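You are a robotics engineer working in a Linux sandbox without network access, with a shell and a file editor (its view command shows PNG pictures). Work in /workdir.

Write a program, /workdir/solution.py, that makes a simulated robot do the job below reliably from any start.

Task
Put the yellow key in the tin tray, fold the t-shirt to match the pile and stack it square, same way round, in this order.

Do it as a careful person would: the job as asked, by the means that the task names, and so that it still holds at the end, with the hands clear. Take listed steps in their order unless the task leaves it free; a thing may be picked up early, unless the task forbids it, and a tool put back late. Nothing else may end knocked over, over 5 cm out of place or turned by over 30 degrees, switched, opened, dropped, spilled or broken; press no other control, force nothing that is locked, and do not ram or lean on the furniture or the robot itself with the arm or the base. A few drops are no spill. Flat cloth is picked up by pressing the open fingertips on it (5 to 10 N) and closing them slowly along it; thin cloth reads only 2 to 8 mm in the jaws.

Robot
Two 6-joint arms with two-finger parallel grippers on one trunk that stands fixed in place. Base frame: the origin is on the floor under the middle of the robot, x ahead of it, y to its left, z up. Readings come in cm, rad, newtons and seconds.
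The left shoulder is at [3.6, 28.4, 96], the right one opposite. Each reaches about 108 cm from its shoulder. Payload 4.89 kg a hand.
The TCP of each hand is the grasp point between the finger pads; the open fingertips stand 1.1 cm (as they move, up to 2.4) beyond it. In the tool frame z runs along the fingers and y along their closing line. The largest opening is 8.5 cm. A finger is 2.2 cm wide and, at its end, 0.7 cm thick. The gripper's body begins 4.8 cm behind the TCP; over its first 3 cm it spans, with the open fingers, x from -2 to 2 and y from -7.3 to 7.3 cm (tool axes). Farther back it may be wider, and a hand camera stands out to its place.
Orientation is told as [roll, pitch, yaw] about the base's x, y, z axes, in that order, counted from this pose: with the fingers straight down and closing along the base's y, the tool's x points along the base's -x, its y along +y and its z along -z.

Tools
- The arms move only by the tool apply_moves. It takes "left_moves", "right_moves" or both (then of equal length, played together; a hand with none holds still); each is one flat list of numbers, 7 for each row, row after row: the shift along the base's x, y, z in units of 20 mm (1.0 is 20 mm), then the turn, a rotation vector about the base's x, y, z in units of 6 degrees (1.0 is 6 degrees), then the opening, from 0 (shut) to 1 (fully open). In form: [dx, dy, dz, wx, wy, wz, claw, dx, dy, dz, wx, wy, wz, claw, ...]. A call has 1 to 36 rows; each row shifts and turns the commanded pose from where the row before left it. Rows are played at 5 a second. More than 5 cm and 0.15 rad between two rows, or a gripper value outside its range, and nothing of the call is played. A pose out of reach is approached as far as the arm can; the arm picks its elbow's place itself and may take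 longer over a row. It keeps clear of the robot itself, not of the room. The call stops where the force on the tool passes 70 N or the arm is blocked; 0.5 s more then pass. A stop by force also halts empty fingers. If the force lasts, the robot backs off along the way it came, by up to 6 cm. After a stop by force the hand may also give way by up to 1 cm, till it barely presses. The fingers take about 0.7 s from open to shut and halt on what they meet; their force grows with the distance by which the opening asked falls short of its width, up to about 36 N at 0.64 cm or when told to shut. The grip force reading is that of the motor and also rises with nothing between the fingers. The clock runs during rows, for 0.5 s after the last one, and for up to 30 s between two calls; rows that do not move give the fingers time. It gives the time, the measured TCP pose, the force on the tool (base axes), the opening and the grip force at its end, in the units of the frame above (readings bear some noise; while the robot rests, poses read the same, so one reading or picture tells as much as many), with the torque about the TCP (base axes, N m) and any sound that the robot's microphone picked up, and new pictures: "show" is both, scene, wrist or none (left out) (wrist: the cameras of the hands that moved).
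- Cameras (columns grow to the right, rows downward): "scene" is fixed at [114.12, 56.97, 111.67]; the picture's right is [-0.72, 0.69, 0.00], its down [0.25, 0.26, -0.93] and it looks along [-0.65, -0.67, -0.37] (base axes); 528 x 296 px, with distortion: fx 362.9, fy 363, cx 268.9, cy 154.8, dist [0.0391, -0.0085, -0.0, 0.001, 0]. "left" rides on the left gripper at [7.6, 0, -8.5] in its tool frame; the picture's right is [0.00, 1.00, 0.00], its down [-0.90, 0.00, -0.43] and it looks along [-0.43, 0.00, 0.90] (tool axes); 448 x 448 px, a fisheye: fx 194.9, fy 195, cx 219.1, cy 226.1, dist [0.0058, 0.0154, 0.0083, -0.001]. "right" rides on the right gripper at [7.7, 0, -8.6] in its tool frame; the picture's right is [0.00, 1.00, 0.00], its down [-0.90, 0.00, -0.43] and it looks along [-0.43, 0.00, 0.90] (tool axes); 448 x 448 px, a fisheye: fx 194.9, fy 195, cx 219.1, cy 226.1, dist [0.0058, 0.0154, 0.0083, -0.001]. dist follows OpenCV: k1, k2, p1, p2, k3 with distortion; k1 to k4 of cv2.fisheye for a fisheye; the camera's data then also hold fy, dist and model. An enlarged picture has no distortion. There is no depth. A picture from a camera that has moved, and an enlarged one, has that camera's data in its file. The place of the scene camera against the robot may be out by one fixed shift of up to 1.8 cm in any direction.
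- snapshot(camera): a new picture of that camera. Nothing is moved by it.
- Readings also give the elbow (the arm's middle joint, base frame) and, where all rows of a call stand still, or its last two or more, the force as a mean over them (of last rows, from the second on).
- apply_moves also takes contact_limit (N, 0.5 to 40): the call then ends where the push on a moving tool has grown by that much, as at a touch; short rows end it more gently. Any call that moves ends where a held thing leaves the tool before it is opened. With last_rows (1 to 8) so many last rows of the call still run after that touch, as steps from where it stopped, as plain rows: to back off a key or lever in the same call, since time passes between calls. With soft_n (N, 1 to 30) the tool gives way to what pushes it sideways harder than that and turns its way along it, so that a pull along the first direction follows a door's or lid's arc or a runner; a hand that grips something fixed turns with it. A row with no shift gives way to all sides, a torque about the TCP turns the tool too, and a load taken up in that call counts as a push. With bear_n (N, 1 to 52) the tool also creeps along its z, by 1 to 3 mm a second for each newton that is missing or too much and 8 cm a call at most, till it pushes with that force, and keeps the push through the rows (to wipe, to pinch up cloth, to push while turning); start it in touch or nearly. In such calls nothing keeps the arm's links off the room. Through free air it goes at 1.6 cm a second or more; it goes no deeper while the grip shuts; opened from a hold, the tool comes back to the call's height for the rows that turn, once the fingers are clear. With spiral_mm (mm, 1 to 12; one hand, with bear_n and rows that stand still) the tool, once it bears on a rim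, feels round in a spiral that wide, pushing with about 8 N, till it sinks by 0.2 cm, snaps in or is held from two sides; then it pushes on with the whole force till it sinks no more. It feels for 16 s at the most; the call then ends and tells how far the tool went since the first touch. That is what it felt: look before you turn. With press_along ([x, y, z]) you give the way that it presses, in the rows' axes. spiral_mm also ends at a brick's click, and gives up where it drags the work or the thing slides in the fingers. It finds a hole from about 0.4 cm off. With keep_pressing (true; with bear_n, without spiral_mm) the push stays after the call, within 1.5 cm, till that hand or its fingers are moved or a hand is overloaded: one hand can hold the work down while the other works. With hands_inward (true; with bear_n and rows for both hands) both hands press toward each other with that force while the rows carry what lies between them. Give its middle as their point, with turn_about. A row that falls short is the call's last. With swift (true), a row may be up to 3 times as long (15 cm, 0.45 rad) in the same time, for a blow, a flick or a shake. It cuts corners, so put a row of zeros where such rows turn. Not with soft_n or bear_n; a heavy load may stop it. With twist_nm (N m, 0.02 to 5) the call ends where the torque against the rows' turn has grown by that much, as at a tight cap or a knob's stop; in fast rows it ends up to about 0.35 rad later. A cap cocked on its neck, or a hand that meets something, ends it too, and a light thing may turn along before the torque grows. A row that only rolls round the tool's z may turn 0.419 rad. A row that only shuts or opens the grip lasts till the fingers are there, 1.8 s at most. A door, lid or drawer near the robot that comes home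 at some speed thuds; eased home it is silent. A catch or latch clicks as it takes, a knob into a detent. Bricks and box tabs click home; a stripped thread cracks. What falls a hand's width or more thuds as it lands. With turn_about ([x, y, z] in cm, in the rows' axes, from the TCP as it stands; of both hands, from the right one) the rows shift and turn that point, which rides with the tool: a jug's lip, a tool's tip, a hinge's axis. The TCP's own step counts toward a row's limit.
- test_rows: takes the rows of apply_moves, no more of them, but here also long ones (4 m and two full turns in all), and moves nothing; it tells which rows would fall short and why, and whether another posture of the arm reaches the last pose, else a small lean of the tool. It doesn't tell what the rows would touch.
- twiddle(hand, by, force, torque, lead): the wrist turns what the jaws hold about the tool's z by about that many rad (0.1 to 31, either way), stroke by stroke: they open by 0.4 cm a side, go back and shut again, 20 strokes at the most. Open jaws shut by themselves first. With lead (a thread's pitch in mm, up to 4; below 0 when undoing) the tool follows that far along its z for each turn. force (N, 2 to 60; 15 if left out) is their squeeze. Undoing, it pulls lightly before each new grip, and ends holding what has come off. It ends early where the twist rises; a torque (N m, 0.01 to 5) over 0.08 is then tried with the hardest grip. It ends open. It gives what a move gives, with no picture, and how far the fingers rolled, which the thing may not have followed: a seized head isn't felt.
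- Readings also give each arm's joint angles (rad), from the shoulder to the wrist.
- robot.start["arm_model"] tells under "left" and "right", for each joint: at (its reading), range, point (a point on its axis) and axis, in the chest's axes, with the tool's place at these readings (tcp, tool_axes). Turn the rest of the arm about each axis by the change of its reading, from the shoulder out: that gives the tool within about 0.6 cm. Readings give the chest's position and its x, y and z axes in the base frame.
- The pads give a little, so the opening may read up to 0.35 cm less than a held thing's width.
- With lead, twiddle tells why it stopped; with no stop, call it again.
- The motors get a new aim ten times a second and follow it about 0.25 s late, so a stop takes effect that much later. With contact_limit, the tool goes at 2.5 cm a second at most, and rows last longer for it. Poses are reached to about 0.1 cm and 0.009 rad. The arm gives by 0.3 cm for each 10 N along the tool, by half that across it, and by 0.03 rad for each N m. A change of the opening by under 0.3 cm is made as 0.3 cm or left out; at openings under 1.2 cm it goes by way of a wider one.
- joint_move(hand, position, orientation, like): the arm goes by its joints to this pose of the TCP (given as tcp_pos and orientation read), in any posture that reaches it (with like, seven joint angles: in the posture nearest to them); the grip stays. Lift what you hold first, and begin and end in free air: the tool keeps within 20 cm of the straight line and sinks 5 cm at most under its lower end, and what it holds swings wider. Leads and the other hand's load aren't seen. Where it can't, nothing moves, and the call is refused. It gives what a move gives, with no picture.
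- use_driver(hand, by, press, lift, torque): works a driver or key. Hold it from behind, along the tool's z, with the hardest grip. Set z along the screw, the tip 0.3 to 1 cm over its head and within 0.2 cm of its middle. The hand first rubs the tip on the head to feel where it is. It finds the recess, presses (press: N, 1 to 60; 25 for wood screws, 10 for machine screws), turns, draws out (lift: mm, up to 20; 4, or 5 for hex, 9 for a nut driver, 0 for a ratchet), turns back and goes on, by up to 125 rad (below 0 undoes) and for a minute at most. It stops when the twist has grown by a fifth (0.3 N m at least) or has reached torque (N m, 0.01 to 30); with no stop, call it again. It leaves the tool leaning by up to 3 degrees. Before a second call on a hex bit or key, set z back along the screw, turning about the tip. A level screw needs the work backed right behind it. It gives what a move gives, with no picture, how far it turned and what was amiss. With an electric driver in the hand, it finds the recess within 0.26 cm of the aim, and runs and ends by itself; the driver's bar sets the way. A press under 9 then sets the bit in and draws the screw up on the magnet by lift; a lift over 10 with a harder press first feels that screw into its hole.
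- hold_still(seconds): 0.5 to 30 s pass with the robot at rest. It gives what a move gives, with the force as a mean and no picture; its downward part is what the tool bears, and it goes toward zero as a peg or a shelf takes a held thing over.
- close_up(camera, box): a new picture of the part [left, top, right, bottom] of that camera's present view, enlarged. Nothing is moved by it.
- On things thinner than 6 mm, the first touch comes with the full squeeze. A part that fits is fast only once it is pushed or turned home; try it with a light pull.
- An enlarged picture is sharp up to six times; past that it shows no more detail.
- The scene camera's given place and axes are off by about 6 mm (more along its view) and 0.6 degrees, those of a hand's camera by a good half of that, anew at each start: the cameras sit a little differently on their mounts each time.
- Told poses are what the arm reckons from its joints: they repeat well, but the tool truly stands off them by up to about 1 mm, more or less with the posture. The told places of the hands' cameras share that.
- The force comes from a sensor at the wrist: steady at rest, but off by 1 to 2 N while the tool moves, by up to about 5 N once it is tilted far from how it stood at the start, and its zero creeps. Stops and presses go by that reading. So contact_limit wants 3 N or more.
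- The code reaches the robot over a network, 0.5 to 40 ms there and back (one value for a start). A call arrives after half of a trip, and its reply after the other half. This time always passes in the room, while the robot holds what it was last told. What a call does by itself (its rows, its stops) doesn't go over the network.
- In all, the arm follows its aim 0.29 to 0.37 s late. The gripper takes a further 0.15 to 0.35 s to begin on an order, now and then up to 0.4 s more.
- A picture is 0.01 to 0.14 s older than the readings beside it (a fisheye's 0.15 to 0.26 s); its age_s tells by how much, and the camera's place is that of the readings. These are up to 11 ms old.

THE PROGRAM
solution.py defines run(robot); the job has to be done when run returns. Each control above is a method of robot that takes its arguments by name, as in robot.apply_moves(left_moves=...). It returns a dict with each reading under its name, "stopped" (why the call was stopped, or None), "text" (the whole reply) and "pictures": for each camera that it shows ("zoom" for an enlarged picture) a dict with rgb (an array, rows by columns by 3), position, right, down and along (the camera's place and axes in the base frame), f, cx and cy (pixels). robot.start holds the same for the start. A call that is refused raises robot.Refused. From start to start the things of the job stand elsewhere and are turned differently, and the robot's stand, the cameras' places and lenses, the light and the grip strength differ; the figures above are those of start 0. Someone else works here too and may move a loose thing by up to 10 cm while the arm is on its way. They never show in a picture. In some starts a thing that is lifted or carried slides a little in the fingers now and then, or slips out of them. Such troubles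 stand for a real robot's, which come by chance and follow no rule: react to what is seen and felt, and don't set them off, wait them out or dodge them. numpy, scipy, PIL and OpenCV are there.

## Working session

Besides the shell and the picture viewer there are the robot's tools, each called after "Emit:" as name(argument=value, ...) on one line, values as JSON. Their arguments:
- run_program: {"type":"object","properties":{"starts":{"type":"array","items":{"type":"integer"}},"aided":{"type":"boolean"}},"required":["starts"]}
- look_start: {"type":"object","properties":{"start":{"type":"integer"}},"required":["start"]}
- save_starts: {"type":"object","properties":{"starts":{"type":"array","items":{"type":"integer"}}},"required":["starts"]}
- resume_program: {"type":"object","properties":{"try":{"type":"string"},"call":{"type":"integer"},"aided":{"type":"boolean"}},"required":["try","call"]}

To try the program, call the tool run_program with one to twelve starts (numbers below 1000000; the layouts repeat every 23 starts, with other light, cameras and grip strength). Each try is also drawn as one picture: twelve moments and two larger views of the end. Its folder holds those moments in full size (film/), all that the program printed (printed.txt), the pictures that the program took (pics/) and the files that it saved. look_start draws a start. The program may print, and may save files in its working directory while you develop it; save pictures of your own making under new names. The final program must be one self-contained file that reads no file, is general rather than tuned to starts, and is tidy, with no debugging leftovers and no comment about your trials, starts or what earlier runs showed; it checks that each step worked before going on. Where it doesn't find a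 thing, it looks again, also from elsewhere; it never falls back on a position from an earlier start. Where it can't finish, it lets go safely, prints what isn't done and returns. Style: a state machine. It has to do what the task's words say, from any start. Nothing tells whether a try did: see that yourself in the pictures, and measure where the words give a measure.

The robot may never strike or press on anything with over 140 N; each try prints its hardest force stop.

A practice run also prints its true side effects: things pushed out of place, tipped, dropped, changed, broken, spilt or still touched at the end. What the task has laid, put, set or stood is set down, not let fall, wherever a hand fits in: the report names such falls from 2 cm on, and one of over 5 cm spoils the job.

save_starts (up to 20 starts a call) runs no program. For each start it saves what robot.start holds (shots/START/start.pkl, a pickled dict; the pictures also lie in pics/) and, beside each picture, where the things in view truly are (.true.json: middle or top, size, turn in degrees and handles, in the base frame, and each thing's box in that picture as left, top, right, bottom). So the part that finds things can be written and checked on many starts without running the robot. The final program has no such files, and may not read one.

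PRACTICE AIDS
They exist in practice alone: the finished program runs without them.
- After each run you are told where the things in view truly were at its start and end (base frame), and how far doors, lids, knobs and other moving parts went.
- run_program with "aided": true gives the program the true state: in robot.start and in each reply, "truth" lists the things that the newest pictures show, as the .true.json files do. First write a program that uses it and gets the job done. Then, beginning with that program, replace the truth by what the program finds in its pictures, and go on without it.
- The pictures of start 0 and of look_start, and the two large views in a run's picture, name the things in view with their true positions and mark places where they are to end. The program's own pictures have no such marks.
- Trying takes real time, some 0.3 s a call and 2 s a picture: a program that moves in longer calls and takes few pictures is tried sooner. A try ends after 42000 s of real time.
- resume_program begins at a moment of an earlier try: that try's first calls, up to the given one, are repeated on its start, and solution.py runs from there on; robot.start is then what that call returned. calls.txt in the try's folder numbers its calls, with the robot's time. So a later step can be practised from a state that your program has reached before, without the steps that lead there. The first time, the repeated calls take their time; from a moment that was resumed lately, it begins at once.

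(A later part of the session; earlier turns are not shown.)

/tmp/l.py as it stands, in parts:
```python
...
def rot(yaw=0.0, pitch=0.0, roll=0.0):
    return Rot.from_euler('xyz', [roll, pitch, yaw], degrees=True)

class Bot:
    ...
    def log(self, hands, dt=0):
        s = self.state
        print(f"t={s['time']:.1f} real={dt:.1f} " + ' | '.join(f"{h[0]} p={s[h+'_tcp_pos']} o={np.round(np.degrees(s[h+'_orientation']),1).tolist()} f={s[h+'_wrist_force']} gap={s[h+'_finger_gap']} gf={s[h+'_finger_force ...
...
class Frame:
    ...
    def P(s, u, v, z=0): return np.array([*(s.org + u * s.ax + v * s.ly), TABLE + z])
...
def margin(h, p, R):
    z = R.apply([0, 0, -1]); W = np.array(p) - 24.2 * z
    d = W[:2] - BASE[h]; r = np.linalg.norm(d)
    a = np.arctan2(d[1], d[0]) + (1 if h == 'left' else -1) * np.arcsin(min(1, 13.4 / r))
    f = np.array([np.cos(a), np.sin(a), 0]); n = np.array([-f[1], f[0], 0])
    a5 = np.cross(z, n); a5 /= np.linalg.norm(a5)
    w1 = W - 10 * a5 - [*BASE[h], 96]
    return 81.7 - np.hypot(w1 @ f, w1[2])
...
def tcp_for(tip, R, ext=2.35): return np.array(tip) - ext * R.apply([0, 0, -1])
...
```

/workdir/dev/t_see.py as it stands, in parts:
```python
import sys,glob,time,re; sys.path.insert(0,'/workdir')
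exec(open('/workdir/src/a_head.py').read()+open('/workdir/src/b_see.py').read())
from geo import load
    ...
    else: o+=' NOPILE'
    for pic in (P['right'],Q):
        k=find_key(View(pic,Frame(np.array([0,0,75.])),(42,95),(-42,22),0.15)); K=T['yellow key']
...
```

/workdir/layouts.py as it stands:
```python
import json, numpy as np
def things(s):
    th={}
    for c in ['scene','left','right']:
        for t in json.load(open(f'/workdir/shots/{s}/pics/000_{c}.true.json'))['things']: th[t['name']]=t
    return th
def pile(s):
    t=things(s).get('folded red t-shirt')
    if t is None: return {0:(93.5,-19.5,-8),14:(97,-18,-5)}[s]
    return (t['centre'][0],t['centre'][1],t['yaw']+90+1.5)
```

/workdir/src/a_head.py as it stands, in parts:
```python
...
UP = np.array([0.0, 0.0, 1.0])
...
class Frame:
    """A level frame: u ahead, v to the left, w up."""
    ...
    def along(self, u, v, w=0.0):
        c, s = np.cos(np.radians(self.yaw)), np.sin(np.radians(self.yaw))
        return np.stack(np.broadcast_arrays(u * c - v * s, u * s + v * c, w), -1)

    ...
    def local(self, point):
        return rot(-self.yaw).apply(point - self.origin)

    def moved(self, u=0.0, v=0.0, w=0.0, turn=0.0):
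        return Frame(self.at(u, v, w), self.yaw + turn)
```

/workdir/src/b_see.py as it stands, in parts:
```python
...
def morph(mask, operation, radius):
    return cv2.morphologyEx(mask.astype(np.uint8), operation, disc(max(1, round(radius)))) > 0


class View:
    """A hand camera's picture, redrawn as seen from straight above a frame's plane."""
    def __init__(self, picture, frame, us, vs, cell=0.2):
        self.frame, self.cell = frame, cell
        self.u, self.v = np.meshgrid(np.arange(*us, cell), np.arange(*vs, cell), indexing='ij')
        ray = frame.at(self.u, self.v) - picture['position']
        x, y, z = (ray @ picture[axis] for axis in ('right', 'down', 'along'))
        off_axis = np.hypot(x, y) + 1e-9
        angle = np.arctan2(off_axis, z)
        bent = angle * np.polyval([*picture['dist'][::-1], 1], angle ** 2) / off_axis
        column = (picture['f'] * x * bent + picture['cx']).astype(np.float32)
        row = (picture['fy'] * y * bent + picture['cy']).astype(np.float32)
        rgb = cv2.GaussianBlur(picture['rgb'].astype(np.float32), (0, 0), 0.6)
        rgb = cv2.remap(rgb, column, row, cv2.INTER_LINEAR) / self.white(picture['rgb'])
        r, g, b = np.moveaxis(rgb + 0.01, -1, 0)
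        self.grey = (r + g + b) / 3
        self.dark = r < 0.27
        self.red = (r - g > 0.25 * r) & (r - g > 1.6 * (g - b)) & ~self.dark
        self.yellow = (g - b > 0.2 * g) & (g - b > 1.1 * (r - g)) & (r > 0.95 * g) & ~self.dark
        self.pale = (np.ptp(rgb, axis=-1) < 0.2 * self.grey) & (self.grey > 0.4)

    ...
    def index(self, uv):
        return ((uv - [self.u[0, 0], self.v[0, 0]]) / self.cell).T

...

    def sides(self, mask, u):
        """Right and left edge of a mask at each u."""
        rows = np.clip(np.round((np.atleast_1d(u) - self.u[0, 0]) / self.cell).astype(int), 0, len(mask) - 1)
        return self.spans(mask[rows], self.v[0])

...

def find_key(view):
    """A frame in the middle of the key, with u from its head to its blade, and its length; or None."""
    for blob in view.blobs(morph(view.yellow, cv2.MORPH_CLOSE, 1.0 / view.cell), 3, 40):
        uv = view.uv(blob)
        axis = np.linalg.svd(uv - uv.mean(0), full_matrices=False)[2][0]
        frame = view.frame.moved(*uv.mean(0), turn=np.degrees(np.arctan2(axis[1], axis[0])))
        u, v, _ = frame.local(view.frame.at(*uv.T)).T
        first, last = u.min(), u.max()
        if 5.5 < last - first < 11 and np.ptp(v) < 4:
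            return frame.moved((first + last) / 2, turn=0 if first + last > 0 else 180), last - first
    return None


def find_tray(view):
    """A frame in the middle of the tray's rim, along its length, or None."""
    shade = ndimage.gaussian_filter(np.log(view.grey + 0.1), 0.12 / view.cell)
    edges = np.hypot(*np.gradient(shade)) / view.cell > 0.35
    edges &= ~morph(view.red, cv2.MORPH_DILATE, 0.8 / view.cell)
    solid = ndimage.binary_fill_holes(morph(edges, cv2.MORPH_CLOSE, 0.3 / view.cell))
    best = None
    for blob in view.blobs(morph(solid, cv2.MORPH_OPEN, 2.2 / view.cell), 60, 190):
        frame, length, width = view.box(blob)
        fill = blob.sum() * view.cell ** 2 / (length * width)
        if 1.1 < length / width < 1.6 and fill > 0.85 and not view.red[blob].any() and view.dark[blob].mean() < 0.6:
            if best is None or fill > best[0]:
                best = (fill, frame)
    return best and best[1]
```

View /workdir/view/o.png

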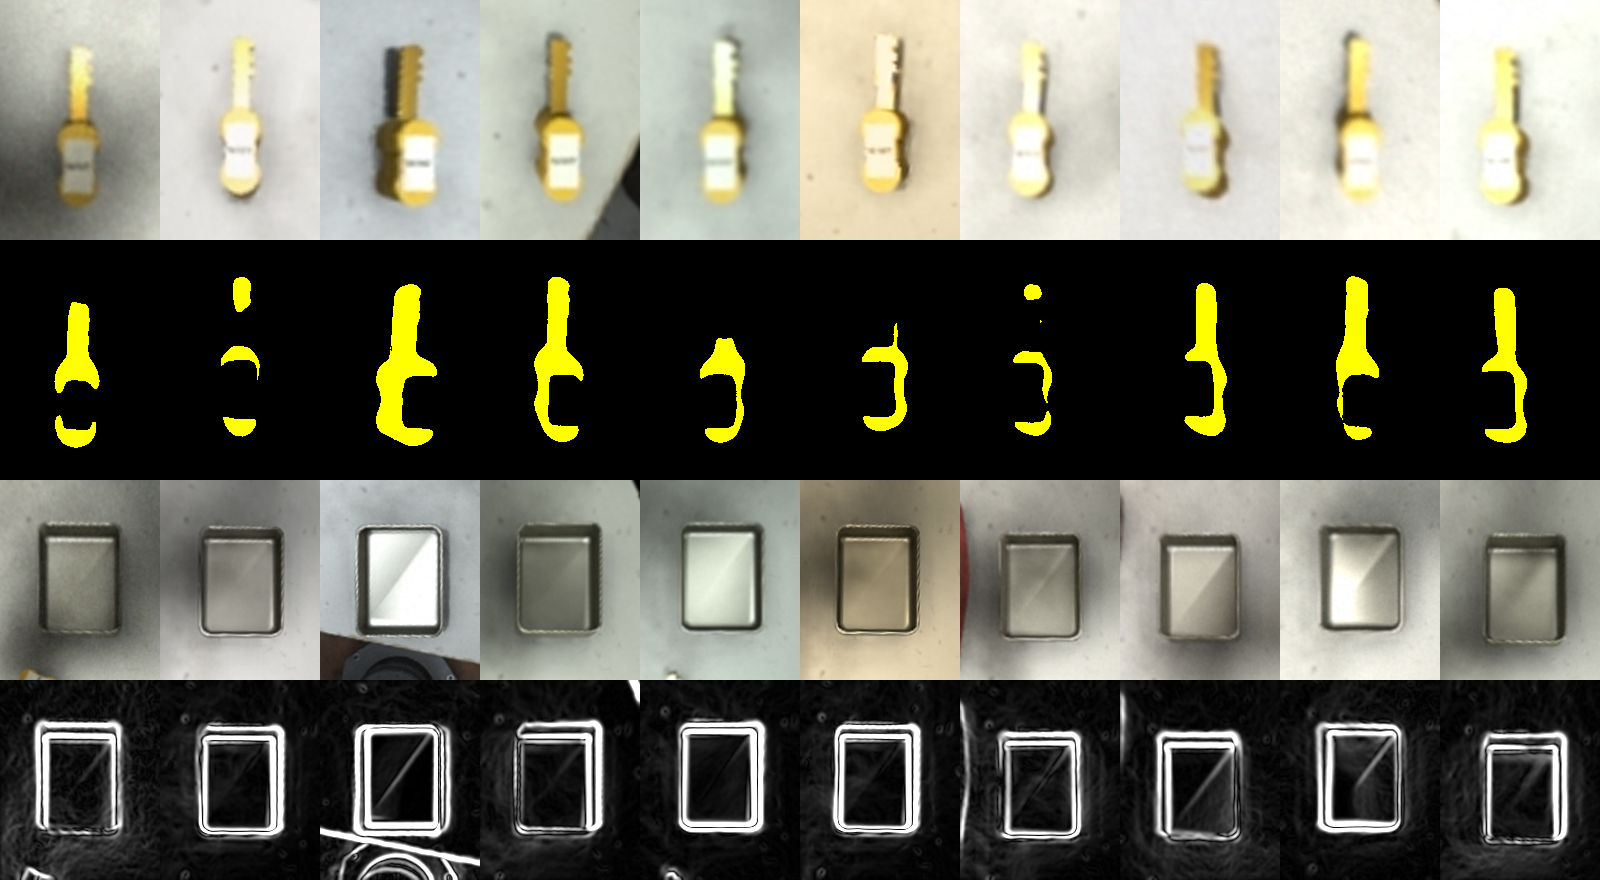

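```bash
cd /workdir; python3 - <<'E'
s=open('src/b_see.py').read()
s=s[:s.index('def find_key')]
s=s.replace("""        self.yellow = (g - b > 0.2 * g) & (g - b > 1.1 * (r - g)) & (r > 0.95 * g) & ~self.dark
""","""        self.yellow = np.clip(((g - b) / g - 0.04) / 0.2, 0, 1) * ((g - b > 1.1 * (r - g)) & (r > 0.95 * g) & ~self.dark)
""")
s=s.replace("""    def sides(self""","""    def search(self, score, turns, reach):
        \"\"\"The frame at which a pattern scores best, and that score.

        score(mean, u, v, turn) rates every place at once: u and v are the pattern's own axes, and
        mean(image, part) is an image's mean over a part of the pattern.
        \"\"\"
        def mean(image, part):
            return cv2.filter2D(image.astype(np.float32), -1, (part / part.sum()).astype(np.float32),
                                borderType=cv2.BORDER_CONSTANT)

        def best(turn):
            u, v, _ = np.moveaxis(Frame(UP, -turn).along(*grid), -1, 0)
            scores = score(mean, u, v, turn)
            k = np.unravel_index(scores.argmax(), scores.shape)
            return scores[k], self.u[k], self.v[k], turn

        steps = round(reach / self.cell)
        grid = np.mgrid[-steps:steps + 1, -steps:steps + 1] * self.cell
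        rough = max(map(best, turns))[3]
        value, u, v, turn = max(map(best, rough + np.linspace(-0.5, 0.5, 5) * (turns[1] - turns[0])))
        return self.frame.moved(u, v, turn=turn), value

    def sides(self""")
s+='''def find_key(view):
    """A frame in the middle of the key, with u from its head to its blade, or None."""
    ground = ndimage.median_filter(view.grey[::3, ::3], round(1.2 / view.cell) | 1)
    ground = cv2.resize(ground, view.grey.shape[::-1])
    marked = np.maximum(view.yellow, np.clip(np.abs(view.grey / ground - 1) / 0.15, 0, 0.7))

    def score(mean, u, v, turn):
        butt = (np.abs(u + 3.5) < 0.4) & (np.abs(v) < 0.7)
        collar = (np.abs(u - 0.1) < 0.4) & (np.abs(v) < 0.8)
        blade = (np.abs(u - 2.1) < 1.6) & (np.abs(v) < 0.4)
        around = (np.abs(u) < 5.2) & (np.abs(v) < 2.2) & ((np.abs(u) > 4.3) | (np.abs(v) > np.where(u > 1, 0.9, 1.4)))
        head = np.sqrt(np.maximum(0, mean(view.yellow, butt) * mean(view.yellow, collar)))
        return head * (0.4 + 0.6 * mean(marked, blade)) - mean(view.yellow, around)

    frame, value = view.search(score, np.arange(0, 360, 12), 5.8)
    print('%.2f' % value, end=' ')
    return frame if value > 0.3 else None


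def find_tray(view):
    """A frame in the middle of the tray's rim, along its length, or None."""
    shade = ndimage.gaussian_filter(np.log(view.grey + 0.1), 0.1 / view.cell)
    du, dv = np.array(np.gradient(shade)) / view.cell
    bare = ~morph(view.red, cv2.MORPH_DILATE, 0.5 / view.cell)

    def score(mean, u, v, turn):
        c, s = np.cos(np.radians(turn)), np.sin(np.radians(turn))
        lengthwise, crosswise = np.abs(du * c + dv * s), np.abs(dv * c - du * s)
        ends, sides = (np.clip((a - b) / 0.6, 0, 1) * bare for a, b in ((lengthwise, crosswise), (crosswise, lengthwise)))
        walls = [mean(ends, (np.abs(u - k * 5.2) < 0.45) & (np.abs(v) < 3.6)) for k in (-1, 1)]
        walls += [mean(sides, (np.abs(v - k * 3.95) < 0.45) & (np.abs(u) < 4.8)) for k in (-1, 1)]
        return np.prod(np.maximum(walls, 0), axis=0) ** 0.25

    frame, value = view.search(score, np.arange(-90, 90, 8), 7.2)
    print('%.2f' % value, end=' ')
    return frame if value > 0.3 else None

'''
open('src/b_see.py','w').write(s)
t=open('dev/t_see.py').read()
t=t[:t.index('    for pic in')]+'''    o=''; print(s,end=' ')
    for pic in (P['left'],P['right'],Q):
        t0=time.time()
        k=find_key(View(pic,Frame(np.array([0,0,75.2])),(42,95),(-42,22),0.2)); K=T['yellow key']
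        o+=' | key %s %.0f'%(k.local(np.array(K['centre']))[:2].round(1),(k.yaw-K['yaw']-90+180)%360-180) if k else ' | NOKEY'
        t=find_tray(View(pic,Frame(np.array([0,0,75.8])),(42,95),(-42,22),0.2)); K=T['tin tray']
        o+=' tray %s %.0f'%(t.local(np.array(K['centre']))[:2].round(1),(t.yaw-K['yaw']+90)%180-90) if t else ' NOTRAY'
    print(o,'%.1fs'%(time.time()-t0))
'''
open('dev/t_see2.py','w').write(t)
E
python3 dev/t_see2.py
```

```text
0 0.81 0.47 0.55 0.68 0.94 0.60  | key [0.6 0.9] -3 tray [-0.4 -0.8] 2 | key [0.7 0.2] -3 tray [-0.2 -0.4] 0 | key [ 0.4 -0.1] -3 tray [-0.2 -0.2] -2 1.1s
1 0.68 0.52 0.97 0.66 0.76 0.76  | key [ 0.5 -0.2] 0 tray [-1.   0.6] 2 | key [-0.2  0.6] 0 tray [ 0.2 -0.6] 0 | key [-0.1  0.1] 0 tray [0.  0.4] 0 1.0s
2 0.86 0.44 0.92 0.73 0.93 0.75  | key [-1.4  0.5] -1 tray [ 2.4 -0.3] -2 | key [0.3 0.2] 5 tray [0.2 0.4] 2 | key [0.5 0.2] 5 tray [-0.   0.2] -2 1.0s
3 0.93 0.50 0.97 0.65 0.97 0.79  | key [-0.1 -0.7] -1 tray [-0.2  1.5] -3 | key [0.  0.1] -1 tray [-0.6  0.9] 1 | key [0.2 0.3] -1 tray [0.1 0.7] -1 1.1s
4 0.93 0.42 0.88 0.62 0.95 0.58  | key [-0.1 -0.4] -1 tray [-0.6 -0.6] 0 | key [0.1 1. ] 173 tray [-0.3 -1.6] 2 | key [ 0.1 -0.1] 2 tray [-0.4  0. ] 2 1.1s
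5 0.94 0.63 0.95 0.71 0.91 0.60  | key [-0.  -0.3] 0 tray [-0.8  0.2] 0 | key [ 0.8 -1. ] 0 tray [-0.2 -1.2] 0 | key [ 0.3 -0.7] 3 tray [ 0.2 -0. ] 0 1.1s
6 0.97 0.70 0.85 0.71 0.80 0.78  | key [-0.3  0.5] -2 tray [-1.   0.4] 2 | key [ 0.1 -0.1] -2 tray [-0.  -0.2] 2 | key [0.2 0.4] -5 tray [-0.2  0.2] 0 1.2s
7 0.86 0.54 0.91 0.67 0.70 0.82  | key [-0.  -0.8] -3 tray [0.  0.4] 2 | key [-0.5  0.3] -3 tray [-0.2 -0.4] -2 | key [-0.3  0.4] -9 tray [-0.2 -0.2] -2 1.1s
8 0.87 0.64 0.90 0.69 0.97 0.65  | key [0.  0.4] -1 tray [ 0.4 -0.2] 2 | key [ 0.1 -0.5] -1 tray [-1.  -0.4] 0 | key [ 0.4 -0.9] -4 tray [-0.2  0.4] 0 1.0s
9 0.72 0.64 0.97 0.70 0.95 0.83  | key [1.3 0.4] -2 tray [ 2.2 -0.3] -2 | key [-0.4  0. ] 1 tray [-0.2 -1. ] 0 | key [-0.1 -0.3] -2 tray [0.4 0.6] 0 1.3s
10 0.93 0.60 0.93 0.70 0.63 0.60  | key [ 0.7 -0.8] -3 tray [0. 1.] 2 | key [-0.2 -0.3] -3 tray [ 0.6 -0.6] 2 | key [-0.1 -0.3] 0 tray [0.4 0.2] 0 1.1s
11 0.71 0.59 0.98 0.66 0.60 0.74  | key [-0.3  0.2] -3 tray [ 0.6 -0. ] 0 | key [ 0.3 -0.4] 0 tray [-0.4  0.4] 0 | key [ 0.5 -0.4] 0 tray [-0.6  0.8] -2 1.1s
13 0.94 0.53 0.88 0.58 0.94 0.57  | key [-0.7 -0.6] -3 tray [ 0.2 -0.6] 2 | key [-0.9  0.4] -3 tray [ 0.  -0.8] 0 | key [-0.1  0.4] -3 tray [ 0.4 -0.4] -2 1.1s
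14 0.96 0.60 0.92 0.63 0.89 0.69  | key [-0.3 -0.2] -2 tray [-1.2  0.2] 2 | key [ 0.3 -0.8] 1 tray [ 0.  -0.4] 0 | key [-0.1 -0.2] 1 tray [-0.4 -0.2] 0 1.1s
16 0.85 0.42 0.90 0.65 0.91 0.68  | key [-0.5  0.4] 1 tray [-0.8 -0.2] 0 | key [ 0.1 -0.9] 1 tray [ 0.1 -1.8] 2 | key [ 0.  -0.3] 1 tray [ 0.4 -0. ] 0 1.1s
17 0.81 0.43 0.95 0.61 0.99 0.72  | key [-1.   0.5] 3 tray [2.2 0.3] 2 | key [-0.1 -0.1] -3 tray [ 0.2 -0.6] 2 | key [0.2 0.2] 0 tray [-0.2  0.2] 0 1.1s
18 0.91 0.41 0.96 0.71 0.94 0.59  | key [0.1 0.3] 2 tray [-1.5 -1.2] 1 | key [ 0.5 -0.2] -1 tray [-0.4  0.2] 1 | key [0.5 0. ] -1 tray [-0.2  0.3] 1 1.0s
20 0.56 0.43 0.97 0.66 0.59 0.70  | key [-1.3 -0.1] -172 tray [-2.2  0.1] 2 | key [0.2 0.1] -1 tray [-0.2  0.2] -2 | key [ 0.2 -0.1] -1 tray [-0.   0.2] -2 1.0s
21 0.92 0.54 0.89 0.66 0.88 0.57  | key [0.2 0.3] -3 tray [-1.4  0.4] -2 | key [ 0.1 -0.7] 0 tray [ 0.8 -0.8] 2 | key [ 0.3 -0.6] 0 tray [0.8 0.6] 2 1.0s
```

```bash
cd /workdir; cat > /tmp/r2.py <<'E'
import sys; sys.path.insert(0,'/workdir'); sys.path.insert(0,'/tmp')
from l import *
from layouts import *
def need(h,tip,mk):
    for t in range(0,70,1):
        R=mk(t)
        if margin(h,tcp_for(tip,R),R)>=0.6: return t
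    return 99
for s in range(23):
    c=np.array(things(s)['red t-shirt']['own_corners']); ax=(c[2]+c[3]-c[0]-c[1])[:2]; F=Frame((c[0]+c[1])[:2]/2,np.degrees(np.arctan2(ax[1],ax[0])))
    o=[need('left',F.P(37.3,-26,0.2),lambda t:rot(F.yaw)*rot(0,-t)),need('left',F.P(37.3,-26,0.2),lambda t:rot(F.yaw-20)*rot(0,-t)),need('left',F.P(37.3,26,0.2),lambda t:rot(F.yaw)*rot(0,-t)),
       need('left',F.P(38.8,7,2),lambda t:rot(F.yaw)*rot(0,0,-42)*rot(0,-t)),need('left',F.P(38.8,-7,2),lambda t:rot(F.yaw)*rot(0,0,42)*rot(0,-t)),need('left',F.P(38.8,-7,2),lambda t:rot(F.yaw)*rot(0,0,15)*rot(0,-t)),
       need('right',F.P(2.2,-7.3,0.3),lambda t:rot(F.yaw)*rot(0,0,t)*rot(90)),need('right',F.P(2.2,-7.3,0.3),lambda t:rot(F.yaw)*rot(0,-t*0.7,t*0.7)*rot(90))]
    print(s,F.org.round(0),round(F.yaw),o)
E
python3 /tmp/r2.py
```

```text
0 [62. 20.] 4 [99, 37, 0, 3, 39, 24, 0, 0]
1 [61. 21.] -1 [32, 27, 1, 4, 30, 19, 0, 0]
2 [53. 35.] -6 [0, 0, 0, 0, 0, 0, 0, 0]
3 [54. 41.] -3 [0, 0, 0, 0, 0, 0, 0, 0]
4 [53. 23.] -7 [6, 6, 0, 0, 8, 0, 0, 0]
5 [62. 44.] -11 [4, 4, 21, 21, 6, 5, 13, 12]
6 [55. 37.] -6 [0, 0, 0, 1, 0, 0, 0, 0]
7 [59. 29.] -2 [15, 14, 0, 3, 16, 8, 0, 0]
8 [64. 36.] -4 [20, 19, 17, 18, 22, 16, 3, 2]
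9 [55. 33.] 1 [3, 3, 0, 0, 5, 0, 0, 0]
10 [57. 25.] 1 [17, 15, 0, 0, 17, 8, 0, 0]
11 [57. 29.] -2 [11, 10, 0, 0, 13, 5, 0, 0]
12 [55. 34.] 0 [2, 1, 0, 0, 4, 0, 0, 0]
13 [68. 31.] -14 [26, 25, 34, 33, 31, 24, 0, 0]
14 [68. 38.] -7 [23, 23, 30, 29, 28, 22, 11, 9]
15 [51. 24.] 1 [5, 4, 0, 0, 6, 0, 0, 0]
16 [50. 21.] 1 [6, 6, 0, 0, 8, 0, 0, 0]
17 [58. 21.] -4 [22, 20, 0, 1, 22, 12, 0, 0]
18 [53. 16.] 4 [20, 17, 0, 0, 19, 6, 0, 0]
19 [58. 29.] -8 [10, 10, 3, 6, 12, 6, 0, 0]
20 [61. 21.] 10 [41, 31, 0, 0, 32, 18, 0, 0]
21 [51. 24.] 0 [4, 3, 0, 0, 6, 0, 0, 0]
22 [54. 21.] 5 [17, 14, 0, 0, 16, 4, 0, 0]
```

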